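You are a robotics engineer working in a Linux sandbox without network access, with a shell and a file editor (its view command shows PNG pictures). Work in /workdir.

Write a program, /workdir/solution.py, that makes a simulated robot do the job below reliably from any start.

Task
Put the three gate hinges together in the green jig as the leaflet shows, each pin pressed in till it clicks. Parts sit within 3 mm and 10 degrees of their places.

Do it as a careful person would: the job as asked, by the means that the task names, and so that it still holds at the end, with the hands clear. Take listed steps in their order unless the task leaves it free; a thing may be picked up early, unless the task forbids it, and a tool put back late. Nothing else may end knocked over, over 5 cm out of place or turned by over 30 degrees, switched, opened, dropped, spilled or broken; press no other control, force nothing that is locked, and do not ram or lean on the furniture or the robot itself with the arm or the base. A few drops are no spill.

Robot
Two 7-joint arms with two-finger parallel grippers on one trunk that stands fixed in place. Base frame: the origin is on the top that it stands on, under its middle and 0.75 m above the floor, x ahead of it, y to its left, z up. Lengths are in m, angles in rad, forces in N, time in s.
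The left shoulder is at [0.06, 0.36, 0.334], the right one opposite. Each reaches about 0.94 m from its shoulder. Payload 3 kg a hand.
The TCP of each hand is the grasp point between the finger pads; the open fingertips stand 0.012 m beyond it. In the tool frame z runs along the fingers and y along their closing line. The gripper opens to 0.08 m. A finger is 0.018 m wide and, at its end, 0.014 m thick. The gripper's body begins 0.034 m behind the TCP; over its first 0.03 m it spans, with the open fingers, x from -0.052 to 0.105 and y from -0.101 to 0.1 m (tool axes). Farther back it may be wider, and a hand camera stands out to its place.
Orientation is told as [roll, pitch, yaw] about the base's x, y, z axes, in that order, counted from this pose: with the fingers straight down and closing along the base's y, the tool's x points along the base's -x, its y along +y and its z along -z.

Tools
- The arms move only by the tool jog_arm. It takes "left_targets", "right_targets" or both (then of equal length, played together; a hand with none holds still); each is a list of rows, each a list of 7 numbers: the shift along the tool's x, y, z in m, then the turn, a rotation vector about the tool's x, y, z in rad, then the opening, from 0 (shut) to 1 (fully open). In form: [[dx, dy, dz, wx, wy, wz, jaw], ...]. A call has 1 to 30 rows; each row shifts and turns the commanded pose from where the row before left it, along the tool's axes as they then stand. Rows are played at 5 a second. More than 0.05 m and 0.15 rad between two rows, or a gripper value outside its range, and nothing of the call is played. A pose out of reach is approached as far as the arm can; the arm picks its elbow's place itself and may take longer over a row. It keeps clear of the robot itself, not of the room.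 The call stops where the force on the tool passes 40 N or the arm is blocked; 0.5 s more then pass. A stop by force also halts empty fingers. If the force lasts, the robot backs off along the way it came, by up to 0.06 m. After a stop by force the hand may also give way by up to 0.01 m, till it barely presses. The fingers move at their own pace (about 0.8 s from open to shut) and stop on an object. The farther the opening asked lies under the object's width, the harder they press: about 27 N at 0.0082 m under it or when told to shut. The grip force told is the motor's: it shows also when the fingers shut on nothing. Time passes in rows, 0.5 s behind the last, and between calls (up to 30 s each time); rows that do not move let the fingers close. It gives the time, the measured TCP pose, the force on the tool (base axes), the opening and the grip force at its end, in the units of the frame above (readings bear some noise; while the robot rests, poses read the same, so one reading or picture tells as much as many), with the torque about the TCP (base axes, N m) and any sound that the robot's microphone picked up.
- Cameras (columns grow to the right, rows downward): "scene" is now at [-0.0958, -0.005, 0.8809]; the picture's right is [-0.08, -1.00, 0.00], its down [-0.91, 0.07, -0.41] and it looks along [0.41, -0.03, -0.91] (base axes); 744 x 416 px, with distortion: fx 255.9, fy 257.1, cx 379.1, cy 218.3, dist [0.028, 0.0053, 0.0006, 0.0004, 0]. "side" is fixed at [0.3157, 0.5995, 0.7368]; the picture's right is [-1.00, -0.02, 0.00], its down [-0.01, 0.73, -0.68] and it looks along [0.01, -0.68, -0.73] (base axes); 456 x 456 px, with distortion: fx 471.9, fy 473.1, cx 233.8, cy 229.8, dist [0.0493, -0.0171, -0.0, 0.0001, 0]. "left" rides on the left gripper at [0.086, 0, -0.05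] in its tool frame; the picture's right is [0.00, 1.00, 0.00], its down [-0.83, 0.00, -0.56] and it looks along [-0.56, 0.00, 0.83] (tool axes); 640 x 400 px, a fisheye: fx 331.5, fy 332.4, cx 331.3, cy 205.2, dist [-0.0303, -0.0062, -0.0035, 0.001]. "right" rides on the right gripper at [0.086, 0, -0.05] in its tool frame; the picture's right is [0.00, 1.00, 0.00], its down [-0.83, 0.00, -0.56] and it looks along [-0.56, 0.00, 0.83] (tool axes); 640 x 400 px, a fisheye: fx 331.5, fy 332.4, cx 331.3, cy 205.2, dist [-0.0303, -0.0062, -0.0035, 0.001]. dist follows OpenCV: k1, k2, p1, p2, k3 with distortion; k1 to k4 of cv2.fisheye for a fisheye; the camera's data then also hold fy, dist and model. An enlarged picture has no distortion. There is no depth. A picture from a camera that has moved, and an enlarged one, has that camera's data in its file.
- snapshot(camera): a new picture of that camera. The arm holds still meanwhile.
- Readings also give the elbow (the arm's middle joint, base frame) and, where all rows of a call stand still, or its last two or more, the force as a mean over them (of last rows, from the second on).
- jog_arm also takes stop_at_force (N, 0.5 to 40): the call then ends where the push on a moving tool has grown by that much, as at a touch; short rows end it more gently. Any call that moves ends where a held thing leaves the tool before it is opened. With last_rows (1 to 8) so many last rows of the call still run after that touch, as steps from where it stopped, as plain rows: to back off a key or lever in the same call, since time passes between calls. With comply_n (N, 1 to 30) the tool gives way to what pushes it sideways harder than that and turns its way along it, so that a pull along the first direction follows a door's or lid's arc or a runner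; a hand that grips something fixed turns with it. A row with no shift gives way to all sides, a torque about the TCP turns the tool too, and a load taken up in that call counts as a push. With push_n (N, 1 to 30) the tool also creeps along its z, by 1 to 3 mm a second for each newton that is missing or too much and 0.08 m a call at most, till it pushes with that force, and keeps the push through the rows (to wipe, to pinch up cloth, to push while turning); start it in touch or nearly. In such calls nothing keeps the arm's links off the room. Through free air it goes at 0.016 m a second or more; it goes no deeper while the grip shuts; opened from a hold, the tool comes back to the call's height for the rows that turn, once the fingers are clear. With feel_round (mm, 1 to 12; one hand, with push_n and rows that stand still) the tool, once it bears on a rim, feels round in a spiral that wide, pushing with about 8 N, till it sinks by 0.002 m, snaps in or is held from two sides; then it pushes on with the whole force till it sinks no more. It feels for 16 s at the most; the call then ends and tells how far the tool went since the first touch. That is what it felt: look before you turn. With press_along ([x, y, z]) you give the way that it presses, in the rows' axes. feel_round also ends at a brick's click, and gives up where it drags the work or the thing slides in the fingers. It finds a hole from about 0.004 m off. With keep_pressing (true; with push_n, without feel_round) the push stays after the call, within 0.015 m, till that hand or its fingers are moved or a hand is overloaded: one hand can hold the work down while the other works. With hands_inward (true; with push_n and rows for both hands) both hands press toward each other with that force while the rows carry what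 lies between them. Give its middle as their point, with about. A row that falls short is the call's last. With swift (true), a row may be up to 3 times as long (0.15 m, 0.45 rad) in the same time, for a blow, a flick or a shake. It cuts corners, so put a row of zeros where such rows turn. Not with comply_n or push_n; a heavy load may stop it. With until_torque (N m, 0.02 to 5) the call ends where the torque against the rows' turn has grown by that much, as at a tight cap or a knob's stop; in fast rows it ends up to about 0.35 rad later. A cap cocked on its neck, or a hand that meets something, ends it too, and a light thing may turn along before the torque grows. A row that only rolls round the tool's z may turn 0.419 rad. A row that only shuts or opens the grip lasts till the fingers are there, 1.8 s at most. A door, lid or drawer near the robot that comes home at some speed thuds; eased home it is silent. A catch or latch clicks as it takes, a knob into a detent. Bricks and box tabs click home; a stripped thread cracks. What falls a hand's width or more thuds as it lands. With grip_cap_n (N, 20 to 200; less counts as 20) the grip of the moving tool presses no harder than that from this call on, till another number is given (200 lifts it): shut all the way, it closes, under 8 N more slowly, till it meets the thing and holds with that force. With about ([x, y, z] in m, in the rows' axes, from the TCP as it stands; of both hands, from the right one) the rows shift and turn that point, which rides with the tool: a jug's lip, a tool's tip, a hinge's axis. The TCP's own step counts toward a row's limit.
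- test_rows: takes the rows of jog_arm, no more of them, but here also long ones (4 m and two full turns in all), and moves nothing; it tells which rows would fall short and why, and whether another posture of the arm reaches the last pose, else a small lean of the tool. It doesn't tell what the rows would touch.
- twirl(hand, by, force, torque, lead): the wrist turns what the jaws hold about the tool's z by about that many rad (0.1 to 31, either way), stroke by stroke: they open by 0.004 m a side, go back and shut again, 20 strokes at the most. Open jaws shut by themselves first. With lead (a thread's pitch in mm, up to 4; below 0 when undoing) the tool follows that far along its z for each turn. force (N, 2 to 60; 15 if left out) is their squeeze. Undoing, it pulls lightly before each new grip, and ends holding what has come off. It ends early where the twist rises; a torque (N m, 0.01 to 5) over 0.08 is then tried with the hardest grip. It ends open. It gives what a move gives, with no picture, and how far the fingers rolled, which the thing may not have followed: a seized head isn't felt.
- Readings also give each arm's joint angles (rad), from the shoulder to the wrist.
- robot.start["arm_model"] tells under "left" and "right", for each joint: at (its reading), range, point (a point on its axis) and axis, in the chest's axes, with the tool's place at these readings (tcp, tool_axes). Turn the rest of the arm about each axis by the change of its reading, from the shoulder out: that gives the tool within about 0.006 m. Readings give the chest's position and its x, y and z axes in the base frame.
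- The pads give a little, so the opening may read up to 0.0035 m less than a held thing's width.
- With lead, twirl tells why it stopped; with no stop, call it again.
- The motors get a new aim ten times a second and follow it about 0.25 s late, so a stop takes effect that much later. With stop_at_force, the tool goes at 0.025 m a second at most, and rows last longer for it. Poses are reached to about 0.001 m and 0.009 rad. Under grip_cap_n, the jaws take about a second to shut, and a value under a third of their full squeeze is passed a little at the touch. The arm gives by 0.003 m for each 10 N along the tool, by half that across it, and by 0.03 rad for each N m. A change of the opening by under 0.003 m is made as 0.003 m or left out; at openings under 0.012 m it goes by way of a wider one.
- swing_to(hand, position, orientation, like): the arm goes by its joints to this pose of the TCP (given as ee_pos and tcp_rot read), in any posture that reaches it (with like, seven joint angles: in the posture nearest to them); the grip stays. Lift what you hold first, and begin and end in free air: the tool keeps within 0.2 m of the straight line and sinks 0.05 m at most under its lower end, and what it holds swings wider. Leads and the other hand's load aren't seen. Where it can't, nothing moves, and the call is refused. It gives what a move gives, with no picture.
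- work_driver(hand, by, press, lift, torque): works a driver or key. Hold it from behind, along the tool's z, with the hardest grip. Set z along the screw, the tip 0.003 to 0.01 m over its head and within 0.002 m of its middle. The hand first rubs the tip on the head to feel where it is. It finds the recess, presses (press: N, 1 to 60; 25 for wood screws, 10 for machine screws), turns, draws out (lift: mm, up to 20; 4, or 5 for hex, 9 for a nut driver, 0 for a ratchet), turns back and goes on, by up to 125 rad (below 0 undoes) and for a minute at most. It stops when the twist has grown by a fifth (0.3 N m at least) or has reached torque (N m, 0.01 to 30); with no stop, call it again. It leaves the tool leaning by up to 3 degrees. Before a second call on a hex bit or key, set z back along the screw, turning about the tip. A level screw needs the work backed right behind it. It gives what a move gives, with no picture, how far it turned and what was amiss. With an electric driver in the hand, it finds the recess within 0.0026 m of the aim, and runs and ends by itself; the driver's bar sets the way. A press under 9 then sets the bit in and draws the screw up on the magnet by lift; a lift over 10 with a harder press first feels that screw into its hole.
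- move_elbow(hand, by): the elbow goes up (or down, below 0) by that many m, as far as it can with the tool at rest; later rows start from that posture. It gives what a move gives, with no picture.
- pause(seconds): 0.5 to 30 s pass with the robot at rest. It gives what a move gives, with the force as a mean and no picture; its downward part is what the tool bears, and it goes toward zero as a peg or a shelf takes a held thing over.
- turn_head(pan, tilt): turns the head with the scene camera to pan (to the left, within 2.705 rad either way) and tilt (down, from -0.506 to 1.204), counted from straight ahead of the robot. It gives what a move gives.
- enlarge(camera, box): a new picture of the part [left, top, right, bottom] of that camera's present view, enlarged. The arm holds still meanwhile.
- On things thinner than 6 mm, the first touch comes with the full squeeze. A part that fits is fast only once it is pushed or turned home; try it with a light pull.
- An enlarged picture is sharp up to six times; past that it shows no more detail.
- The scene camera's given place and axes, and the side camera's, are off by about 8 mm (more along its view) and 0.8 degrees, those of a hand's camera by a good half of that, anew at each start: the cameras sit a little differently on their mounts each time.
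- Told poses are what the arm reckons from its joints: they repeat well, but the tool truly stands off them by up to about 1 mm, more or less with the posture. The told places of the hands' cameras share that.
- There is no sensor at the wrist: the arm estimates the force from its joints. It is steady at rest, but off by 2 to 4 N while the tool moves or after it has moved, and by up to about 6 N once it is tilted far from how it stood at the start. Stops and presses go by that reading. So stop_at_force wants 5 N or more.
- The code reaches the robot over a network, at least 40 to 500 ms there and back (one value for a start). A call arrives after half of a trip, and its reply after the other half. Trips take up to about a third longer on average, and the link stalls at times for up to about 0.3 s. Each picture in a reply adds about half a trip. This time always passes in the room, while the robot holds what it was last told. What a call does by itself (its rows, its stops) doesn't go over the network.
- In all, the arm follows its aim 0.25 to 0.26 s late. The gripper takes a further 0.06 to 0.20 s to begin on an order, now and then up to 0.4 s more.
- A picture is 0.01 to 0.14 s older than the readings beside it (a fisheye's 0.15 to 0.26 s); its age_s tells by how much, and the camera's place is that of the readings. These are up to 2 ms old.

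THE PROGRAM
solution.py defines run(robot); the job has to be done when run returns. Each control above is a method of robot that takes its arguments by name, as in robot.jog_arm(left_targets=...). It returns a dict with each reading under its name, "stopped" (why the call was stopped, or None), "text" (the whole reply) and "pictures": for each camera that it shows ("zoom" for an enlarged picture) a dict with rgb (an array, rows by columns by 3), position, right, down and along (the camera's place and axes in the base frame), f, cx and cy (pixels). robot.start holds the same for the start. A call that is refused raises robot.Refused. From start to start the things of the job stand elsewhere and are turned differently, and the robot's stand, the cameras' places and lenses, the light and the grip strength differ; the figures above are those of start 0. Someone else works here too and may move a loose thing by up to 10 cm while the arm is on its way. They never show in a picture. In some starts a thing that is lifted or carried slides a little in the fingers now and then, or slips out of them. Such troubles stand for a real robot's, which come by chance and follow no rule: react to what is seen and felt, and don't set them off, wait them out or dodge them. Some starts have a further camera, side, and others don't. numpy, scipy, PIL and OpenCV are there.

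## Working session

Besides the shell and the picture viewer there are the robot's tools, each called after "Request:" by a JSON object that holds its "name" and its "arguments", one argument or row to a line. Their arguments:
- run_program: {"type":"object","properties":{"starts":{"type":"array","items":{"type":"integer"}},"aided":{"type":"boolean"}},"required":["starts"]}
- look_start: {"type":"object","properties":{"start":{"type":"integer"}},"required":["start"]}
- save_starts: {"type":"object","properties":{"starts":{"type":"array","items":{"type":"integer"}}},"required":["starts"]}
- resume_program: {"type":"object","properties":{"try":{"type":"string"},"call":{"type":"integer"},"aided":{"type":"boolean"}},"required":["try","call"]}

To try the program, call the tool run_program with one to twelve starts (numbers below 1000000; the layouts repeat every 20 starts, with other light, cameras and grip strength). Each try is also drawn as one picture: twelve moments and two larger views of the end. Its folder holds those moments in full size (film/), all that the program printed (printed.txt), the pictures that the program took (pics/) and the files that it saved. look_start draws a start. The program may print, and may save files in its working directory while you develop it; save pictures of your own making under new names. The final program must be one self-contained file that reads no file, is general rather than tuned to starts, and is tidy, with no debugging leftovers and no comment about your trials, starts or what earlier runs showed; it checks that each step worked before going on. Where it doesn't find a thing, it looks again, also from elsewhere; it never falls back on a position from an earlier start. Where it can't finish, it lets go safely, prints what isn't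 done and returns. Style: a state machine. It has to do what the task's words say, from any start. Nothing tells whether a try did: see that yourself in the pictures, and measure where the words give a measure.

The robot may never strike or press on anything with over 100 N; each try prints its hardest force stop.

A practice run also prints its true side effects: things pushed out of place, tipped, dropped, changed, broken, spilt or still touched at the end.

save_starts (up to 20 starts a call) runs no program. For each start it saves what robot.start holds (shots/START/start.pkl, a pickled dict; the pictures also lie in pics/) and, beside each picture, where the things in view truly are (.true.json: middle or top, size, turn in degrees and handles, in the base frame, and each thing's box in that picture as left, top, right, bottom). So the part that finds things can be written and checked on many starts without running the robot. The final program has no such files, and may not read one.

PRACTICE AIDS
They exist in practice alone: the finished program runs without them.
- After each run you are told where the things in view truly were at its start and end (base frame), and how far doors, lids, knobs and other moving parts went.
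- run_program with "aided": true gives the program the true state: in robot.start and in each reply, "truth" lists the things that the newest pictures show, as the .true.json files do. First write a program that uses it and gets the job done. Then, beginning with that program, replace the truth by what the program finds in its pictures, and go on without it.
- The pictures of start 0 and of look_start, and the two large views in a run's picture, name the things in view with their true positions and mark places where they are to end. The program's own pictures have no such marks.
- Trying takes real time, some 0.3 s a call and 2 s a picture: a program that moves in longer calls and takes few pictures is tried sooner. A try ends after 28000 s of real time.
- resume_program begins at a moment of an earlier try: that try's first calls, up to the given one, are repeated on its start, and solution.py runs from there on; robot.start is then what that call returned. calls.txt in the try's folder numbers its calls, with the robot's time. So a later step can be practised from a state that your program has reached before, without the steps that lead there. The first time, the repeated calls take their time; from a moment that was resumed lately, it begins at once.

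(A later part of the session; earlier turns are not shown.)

View /workdir/pics/z.png

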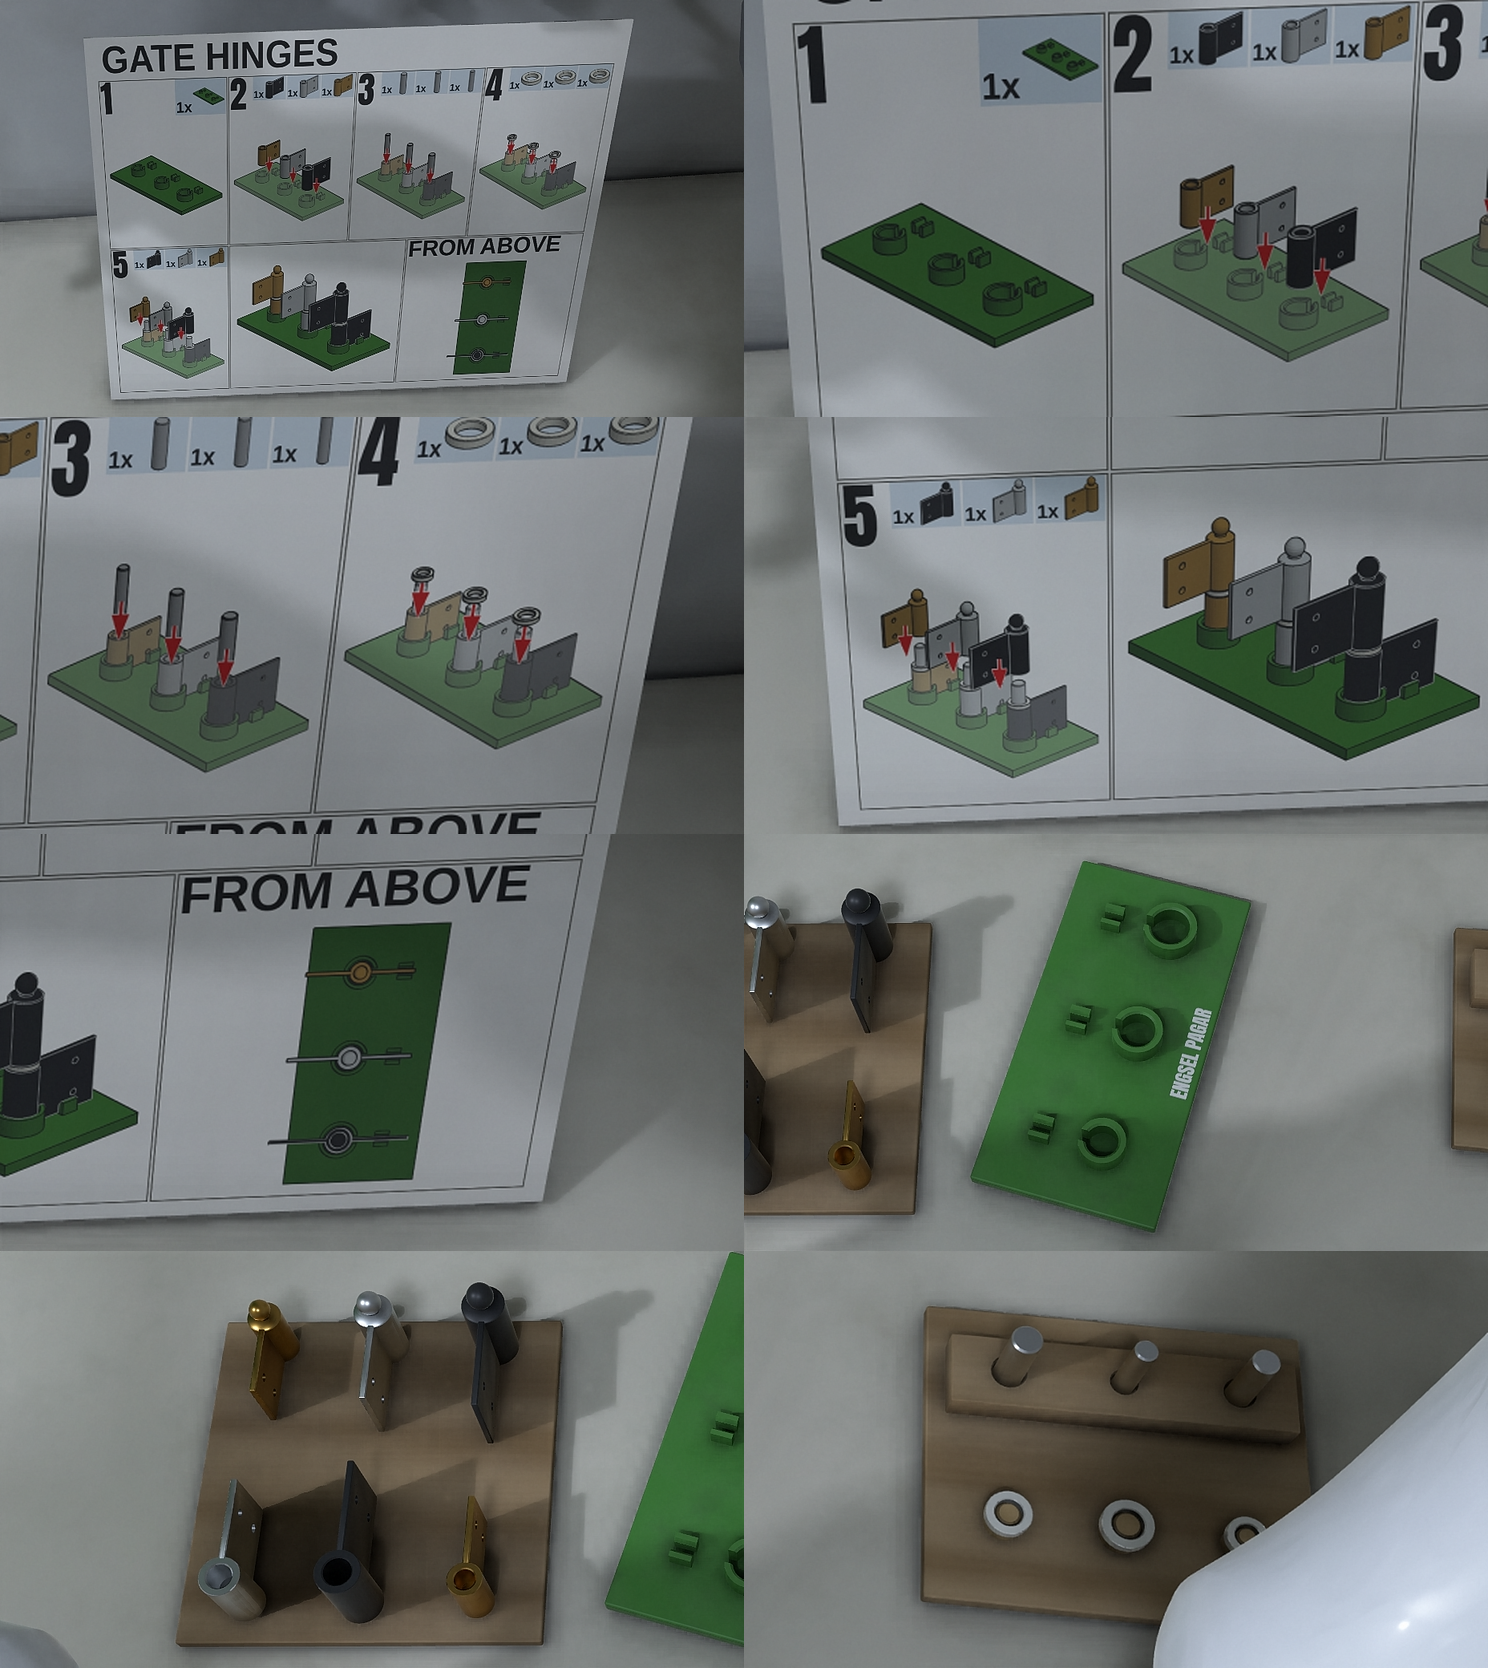

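View /workdir/runs/002_start0/film.png

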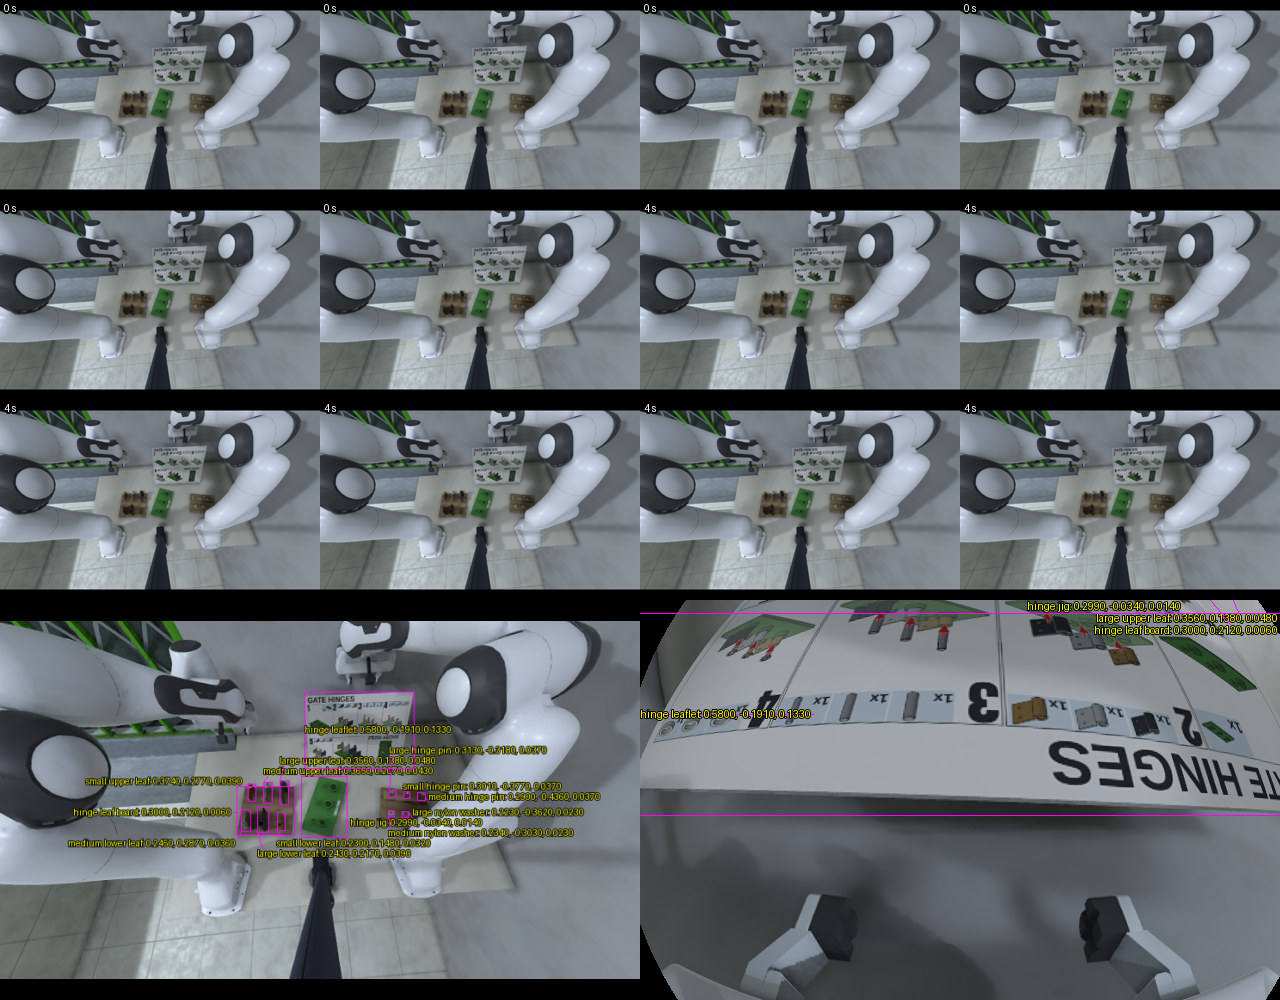

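```bash
cd /workdir; cat > solution.py <<'E'
import numpy as np, time, pickle
from scipy.spatial.transform import Rotation as Rot
R0=np.diag([-1.,1,-1])
def Rof(rpy): return Rot.from_euler('xyz',rpy).as_matrix()@R0
def run(robot):
    st={'r':robot.start}
    def call(n,**k):
        t=time.time(); r=getattr(robot,n)(**k); 
        print(n,'real %.1f'%(time.time()-t),'sim',r.get('time_s'),list(r.get('pictures',{})),r['stopped'])
        if 'left_ee_pos' in r: st['r']=r
        return r
    def move(h,p,rpy,jaw=1.0):
        r=st['r']; p0=np.array(r[h+'_ee_pos']); Ra=Rof(r[h+'_tcp_rot']); Rb=Rof(rpy)
        w=Rot.from_matrix(Ra.T@Rb).as_rotvec()
        n=int(max(np.linalg.norm(p-p0)/0.035,np.linalg.norm(w)/0.14))+1
        rows=[];R=Ra
        for i in range(n):
            rows.append(list(R.T@(np.array(p)-p0)/n)+list(w/n)+[jaw]); R=R@Rot.from_rotvec(w/n).as_matrix()
        r=call('jog_arm',**{h+'_targets':rows})
        print('  want',p,rpy,'got',r[h+'_ee_pos'],r[h+'_tcp_rot'],r[h+'_joint angles'],r[h+'_force'])
        return r
    r=move('left',np.array([0.50,0.28,0.33]),[0,0,0]); print(r['text']); print(r.keys())
    r=move('right',np.array([0.66,-0.21,0.36]),[0,0,0])
    r=call('swing_to',hand='right',position=[0.33,-0.38,0.33],orientation=[0,0,0]); print(r['text'])
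    r=move('right',np.array([0.30,-0.38,0.13]),[0,0,0])
    r=call('enlarge',camera='right',box=[120,60,520,310]); print(r['text'])
    r=move('left',np.array([0.33,0.22,0.33]),[0,0,0])
    r=move('left',np.array([0.33,0.22,0.18]),[0,0,0])
    r=call('enlarge',camera='left',box=[120,60,520,310])
    r=move('left',np.array([0.30,-0.03,0.18]),[0,0,-1.2])
    r=move('left',np.array([0.30,-0.03,0.08]),[0,0,-1.94])
    r=call('enlarge',camera='left',box=[220,100,440,240])
    r=call('enlarge',camera='left',box=[130,280,290,400])
    r=call('snapshot',camera='left'); print(r['text'])
    r=call('pause',seconds=0.5); print(r['text'])
E
```

```text
(no output)
```

Request:
{"name": "run_program", "arguments": {
  "starts": [0],
  "aided": true
}}

```text
start 0: the program ran to its end; ended at 23 s after 14 calls; force stops 0; side effects: pressed on wally- with the arm or base; picture: runs/003_start0/film.png
truly, at the start (base frame, m): hinge jig middle [0.299, -0.034, 0.014], turned -21.0 degrees; small lower leaf middle [0.23, 0.148, 0.032], turned -95.0 degrees; small nylon washer middle [0.211, -0.421, 0.023], turned -101.0 degrees; small upper leaf middle [0.374, 0.277, 0.039], turned -95.0 degrees; medium lower leaf middle [0.245, 0.287, 0.036], turned -95.0 degrees; medium nylon washer middle [0.234, -0.303, 0.023], turned -101.0 degrees; medium upper leaf middle [0.365, 0.207, 0.043], turned -95.0 degrees; large lower leaf middle [0.243, 0.217, 0.039], turned -95.0 degrees; large nylon washer middle [0.223, -0.362, 0.023], turned -101.0 degrees; large upper leaf middle [0.356, 0.138, 0.048], turned -95.0 degrees; small hinge pin middle [0.301, -0.377, 0.037], turned -11.0 degrees; medium hinge pin middle [0.29, -0.436, 0.037], turned -11.0 degrees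; large hinge pin middle [0.313, -0.318, 0.037], turned -11.0 degrees; hinge leaflet middle [0.58, -0.191, 0.133], turned -92.0 degrees; hinge leaf board middle [0.3, 0.212, 0.006], turned -95.0 degrees
truly, at the end (base frame, m): hinge jig middle [0.299, -0.034, 0.014], turned -21.0 degrees; small lower leaf middle [0.23, 0.148, 0.032], turned -95.0 degrees; small nylon washer middle [0.211, -0.421, 0.023], turned -101.0 degrees; small upper leaf middle [0.374, 0.277, 0.039], turned -95.0 degrees; medium lower leaf middle [0.245, 0.287, 0.036], turned -95.0 degrees; medium nylon washer middle [0.234, -0.303, 0.023], turned -101.0 degrees; medium upper leaf middle [0.365, 0.207, 0.043], turned -95.0 degrees; large lower leaf middle [0.243, 0.217, 0.039], turned -95.0 degrees; large nylon washer middle [0.223, -0.362, 0.023], turned -101.0 degrees; large upper leaf middle [0.356, 0.138, 0.048], turned -95.0 degrees; small hinge pin middle [0.301, -0.377, 0.037], turned -11.0 degrees; medium hinge pin middle [0.29, -0.436, 0.037], turned -11.0 degrees; large hinge pin middle [0.313, -0.318, 0.037], turned -11.0 degrees; hinge pin board middle [0.262, -0.369, 0.014], turned -101.0 degrees; hinge leaf board middle [0.3, 0.212, 0.006], turned -95.0 degrees; hinge leaflet middle [0.58, -0.191, 0.133], turned -92.0 degrees
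rip_force: 0.1
right_joint angles: [-0.485, -1.004, 0.365, 2.84, 0.319, 1.288, -0.375]
right_elbow: [-0.125, -0.2291, 0.569]
chest position: [0.0001, -0.0001, 0.3341]
chest axes: [[1.0, -0.0001, 0.0], [0.0001, 1.0, 0.0], [0.0, 0.0, 1.0]]
head pan, tilt: [-0.079, 1.143]
jog_arm real 3.1 sim 9.8 [] stopped in row 5 (right hand): the arm was blocked (forearm on something outside); the commanded pose is now the measured one
  want [ 0.3  -0.38  0.13] [0, 0, 0] got [0.3097, -0.3821, 0.2253] [0.003, 0.004, 0.012] [0.688, -1.251, -0.939, 3.028, -0.909, 1.321, 0.581] [-1.6, -2.3, -1.2]
enlarge real 1.3 sim None ['zoom'] None
1.25 times; it has an f, cx and cy of its own
jog_arm real 1.5 sim 12.5 [] None
  want [0.33 0.22 0.33] [0, 0, 0] got [0.3297, 0.22, 0.3295] [0.002, -0.002, 0.0] [0.255, -0.819, 0.208, 2.779, 0.161, 1.175, 0.335] [-0.1, -0.4, 0.4]
jog_arm real 1.6 sim 14.3 [] None
  want [0.33 0.22 0.18] [0, 0, 0] got [0.3299, 0.2196, 0.1805] [0.0, 0.002, 0.0] [0.265, -0.496, 0.274, 3.0, 0.22, 0.634, 0.33] [-0.4, -0.1, -0.8]
enlarge real 1.1 sim None ['zoom'] None
jog_arm real 2.1 sim 17.7 [] None
  want [ 0.3  -0.03  0.18] [0, 0, -1.2] got [0.2997, -0.0295, 0.1798] [-0.002, 0.0, -1.202] [0.564, -0.014, 0.457, 2.532, 0.014, 0.621, -0.194] [0.0, -0.4, 0.5]
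jog_arm real 2.0 sim 19.9 [] None
  want [ 0.3  -0.03  0.08] [0, 0, -1.94] got [0.3005, -0.0303, 0.0798] [0.002, 0.0, -1.944] [0.548, 0.286, 0.417, 2.522, -0.323, 0.372, -0.693] [0.2, -1.2, 1.1]
enlarge real 1.1 sim None ['zoom'] None
enlarge real 1.4 sim None ['zoom'] None
snapshot real 1.0 sim None ['left'] None
taken
pause real 1.0 sim 22.9 [] None
time_s: 22.9
left_ee_pos: [0.3006, -0.0301, 0.0801]
left_tcp_rot: [0.002, -0.001, -1.941]
left_force: [0.1, -1.6, 1.5]
left_mean force: [0.08, -1.56, 1.4]
left_moment: [-0.02, 0.15, -0.02]
left_gripper_width: 0.08
left_grip_force: 0.0
left_joint angles: [0.548, 0.284, 0.417, 2.524, -0.321, 0.372, -0.691]
left_elbow: [0.18, 0.2469, 0.616]
right_ee_pos: [0.3094, -0.3824, 0.2263]
right_tcp_rot: [0.004, 0.005, 0.009]
right_force: [0.1, 0.0, -1.1]
right_mean force: [0.22, 0.21, -1.11]
right_moment: [-0.15, 0.25, 0.02]
right_gripper_width: 0.08
right_grip_force: 0.0
right_joint angles: [0.691, -1.262, -0.944, 3.026, -0.913, 1.333, 0.585]
right_elbow: [-0.1179, -0.594, 0.476]
chest position: [0.0, 0.0, 0.334]
chest axes: [[1.0, 0.0, 0.0], [0.0, 1.0, 0.0], [0.0, 0.0, 1.0]]
head pan, tilt: [-0.079, 1.143]
hardest press of base, trunk or arm so far: 207 N
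stops so far: 1
```

```bash
cd /workdir; cat runs/003_start0/printed.txt | cut -c1-300 | head -90; ls runs/003_start0/pics
```

```text
jog_arm real 0.9 sim 1.5 [] None
  want [0.5  0.28 0.33] [0, 0, 0] got [0.5002, 0.2807, 0.3299] [0.0, 0.0, 0.0] [0.099, -0.297, 0.075, 2.398, 0.026, 1.04, 0.159] [0.7, -0.7, 1.1]
time_s: 1.5
left_ee_pos: [0.5002, 0.2807, 0.3299]
left_tcp_rot: [0.0, 0.0, 0.0]
left_force: [0.7, -0.7, 1.1]
left_moment: [-0.05, 0.15, 0.0]
left_gripper_width: 0.08
left_grip_force: 0.0
left_joint angles: [0.099, -0.297, 0.075, 2.398, 0.026, 1.04, 0.159]
left_elbow: [0.045, 0.3549, 0.6599]
right_ee_pos: [0.664, -0.2061, 0.3015]
right_tcp_rot: [-0.001, 0.0, 0.0]
right_force: [-0.2, -0.2, 0.2]
right_moment: [0.01, -0.01, 0.02]
right_gripper_width: 0.08
right_grip_force: 0.1
right_joint angles: [0.187, 0.251, 0.068, 1.819, -0.019, 1.072, 0.262]
right_elbow: [0.2149, -0.3251, 0.6198]
left joints allow a turn about the tool's z of: [4.538, -2.618]
chest position: [0.0001, -0.0001, 0.3341]
chest axes: [[1.0, 0.0, 0.0], [0.0, 1.0, 0.0], [0.0, 0.0, 1.0]]
head pan, tilt: [-0.079, 1.143]
dict_keys(['stopped', 'text', 'time_s', 'left_ee_pos', 'left_tcp_rot', 'left_force', 'left_moment', 'left_gripper_width', 'left_grip_force', 'left_joint angles', 'left_elbow', 'right_ee_pos', 'right_tcp_rot', 'right_force', 'right_moment', 'right_gripper_width', 'right_grip_force', 'right_joint angl
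jog_arm real 0.8 sim 2.7 [] None
  want [ 0.66 -0.21  0.36] [0, 0, 0] got [0.6595, -0.2108, 0.36] [-0.001, 0.0, -0.002] [0.182, 0.194, 0.066, 1.745, -0.012, 1.203, 0.253] [0.5, 0.6, -2.2]
swing_to real 2.1 sim 5.8 [] None
time_s: 5.8
left_ee_pos: [0.5001, 0.2802, 0.3298]
left_tcp_rot: [0.0, 0.0, 0.0]
left_force: [0.8, -0.9, 1.4]
left_moment: [-0.05, 0.16, 0.01]
left_gripper_width: 0.08
left_grip_force: 0.1
left_joint angles: [0.099, -0.297, 0.075, 2.398, 0.026, 1.04, 0.159]
left_elbow: [0.046, 0.355, 0.6601]
right_ee_pos: [0.3297, -0.3799, 0.3297]
right_tcp_rot: [0.0, 0.0, 0.002]
right_force: [2.1, -0.1, -0.6]
right_moment: [0.07, 0.07, -0.07]
right_gripper_width: 0.08
right_grip_force: 0.1
right_joint angles: [-0.485, -1.004, 0.365, 2.84, 0.319, 1.288, -0.375]
right_elbow: [-0.125, -0.2291, 0.569]
chest position: [0.0001, -0.0001, 0.3341]
chest axes: [[1.0, -0.0001, 0.0], [0.0001, 1.0, 0.0], [0.0, 0.0, 1.0]]
head pan, tilt: [-0.079, 1.143]
jog_arm real 3.1 sim 9.8 [] stopped in row 5 (right hand): the arm was blocked (forearm on something outside); the commanded pose is now the measured one
  want [ 0.3  -0.38  0.13] [0, 0, 0] got [0.3097, -0.3821, 0.2253] [0.003, 0.004, 0.012] [0.688, -1.251, -0.939, 3.028, -0.909, 1.321, 0.581] [-1.6, -2.3, -1.2]
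enlarge real 1.3 sim None ['zoom'] None
1.25 times; it has an f, cx and cy of its own
jog_arm real 1.5 sim 12.5 [] None
  want [0.33 0.22 0.33] [0, 0, 0] got [0.3297, 0.22, 0.3295] [0.002, -0.002, 0.0] [0.255, -0.819, 0.208, 2.779, 0.161, 1.175, 0.335] [-0.1, -0.4, 0.4]
jog_arm real 1.6 sim 14.3 [] None
  want [0.33 0.22 0.18] [0, 0, 0] got [0.3299, 0.2196, 0.1805] [0.0, 0.002, 0.0] [0.265, -0.496, 0.274, 3.0, 0.22, 0.634, 0.33] [-0.4, -0.1, -0.8]
enlarge real 1.1 sim None ['zoom'] None
jog_arm real 2.1 sim 17.7 [] None
  want [ 0.3  -0.03  0.18] [0, 0, -1.2] got [0.2997, -0.0295, 0.1798] [-0.002, 0.0, -1.202] [0.564, -0.014, 0.457, 2.532, 0.014, 0.621, -0.194] [0.0, -0.4, 0.5]
jog_arm real 2.0 sim 19.9 [] None
  want [ 0.3  -0.03  0.08] [0, 0, -1.94] got [0.3005, -0.0303, 0.0798] [0.002, 0.0, -1.944] [0.548, 0.286, 0.417, 2.522, -0.323, 0.372, -0.693] [0.2, -1.2, 1.1]
enlarge real 1.1 sim None ['zoom'] None
enlarge real 1.4 sim None ['zoom'] None
snapshot real 1.0 sim None ['left'] None
taken
pause real 1.0 sim 22.9 [] None
time_s: 22.9
left_ee_pos: [0.3006, -0.0301, 0.0801]
left_tcp_rot: [0.002, -0.001, -1.941]
left_force: [0.1, -1.6, 1.5]
left_mean force: [0.08, -1.56, 1.4]
left_moment: [-0.02, 0.15, -0.02]
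left_gripper_width: 0.08
left_grip_force: 0.0
left_joint angles: [0.548, 0.284, 0.417, 2.524, -0.321, 0.372, -0.691]
left_elbow: [0.18, 0.2469, 0.616]
right_ee_pos: [0.3094, -0.3824, 0.2263]
right_tcp_rot: [0.004, 0.005, 0.009]
right_force: [0.1, 0.0, -1.1]
right_mean force: [0.22, 0.21, -1.11]
right_moment: [-0.15, 0.25, 0.02]
right_gripper_width: 0.08
right_grip_force: 0.0
right_joint angles: [0.691, -1.262, -0.944, 3.026, -0.913, 1.333, 0.585]
right_elbow: [-0.1179, -0.594, 0.476]
chest position: [0.0, 0.0, 0.334]
chest axes: [[1.0, 0.0, 0.0], [0.0, 1.0, 0.0], [0.0, 0.0, 1.0]]
head pan, tilt: [-0.079, 1.143]
hardest press of base, trunk or arm so far: 207 N
stops so far: 1
000_left.json
000_left.png
000_right.json
000_right.png
000_scene.json
000_scene.png
000_side.json
000_side.png
006_zoom.json
006_zoom.png
010_zoom.json
010_zoom.png
014_zoom.json
014_zoom.png
015_zoom.json
015_zoom.png
016_left.json
016_left.png
```

View /workdir/runs/003_start0/film.png

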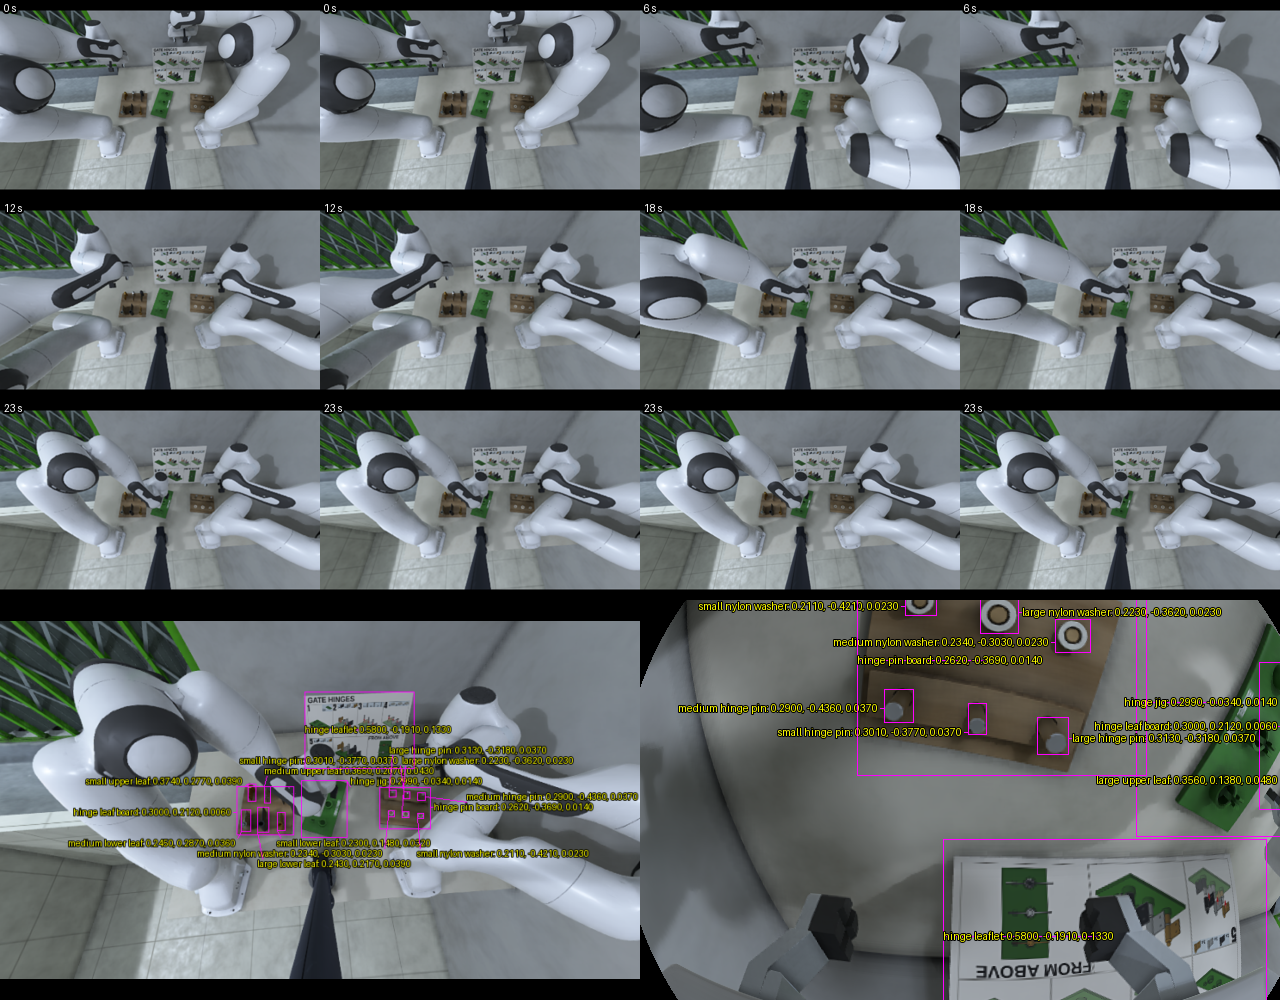

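```bash
cd /workdir; cat > mont.py <<'E'
import sys
from PIL import Image, ImageDraw
def mont(fs,out,cols=2,scale=1.0):
    ims=[Image.open(f).convert('RGB') for f in fs]
    w=int(max(i.width for i in ims)*scale);h=int(max(i.height for i in ims)*scale)
    W=Image.new('RGB',(w*cols,h*((len(ims)+cols-1)//cols)))
    for j,(im,f) in enumerate(zip(ims,fs)):
        if scale!=1: im=im.resize((int(im.width*scale),int(im.height*scale)),Image.LANCZOS)
        ImageDraw.Draw(im).text((2,2),f.split('/')[-1] if 'runs' not in f else f.split('/')[1]+' '+f.split('/')[-1],fill=(255,255,0))
        W.paste(im,((j%cols)*w,(j//cols)*h))
    W.save(out)
if __name__=='__main__':
    mont(sys.argv[4:],sys.argv[1],int(sys.argv[2]),float(sys.argv[3]))
E
cd runs/003_start0/pics; python3 ../../../mont.py /workdir/pics/z.png 2 1.3 006_zoom.png 010_zoom.png 014_zoom.png 015_zoom.png 016_left.png; cat 01*.json
```

```text
{"position": [0.2442, 0.2195, 0.2316], "right": [0.0007, 1.0, 0.0], "down": [0.8269, -0.0006, 0.5624], "along": [0.5624, -0.0004, -0.8269], "f": 414.5, "cx": 345.0, "cy": 356.8, "age_s": 0.23}{"position": [0.3315, 0.0499, 0.1307], "right": [0.9318, -0.363, 0.0031], "down": [-0.3016, -0.7695, 0.563], "along": [-0.202, -0.5255, -0.8265], "f": 889.2, "cx": 324.0, "cy": 423.7, "age_s": 0.252}{"position": [0.3314, 0.05, 0.1308], "right": [0.9321, -0.3624, 0.0031], "down": [-0.3012, -0.7697, 0.5629], "along": [-0.2016, -0.5256, -0.8265], "f": 887.5, "cx": 753.2, "cy": -146.1, "age_s": 0.236}{"position": [0.3314, 0.0499, 0.1308], "right": [0.9321, -0.3624, 0.0031], "down": [-0.3012, -0.7697, 0.5629], "along": [-0.2016, -0.5256, -0.8265], "f": 331.5, "cx": 331.3, "cy": 205.2, "fy": 332.4, "dist": [-0.0303, -0.0062, -0.0035, 0.001], "model": "fisheye", "age_s": 0.246}
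```

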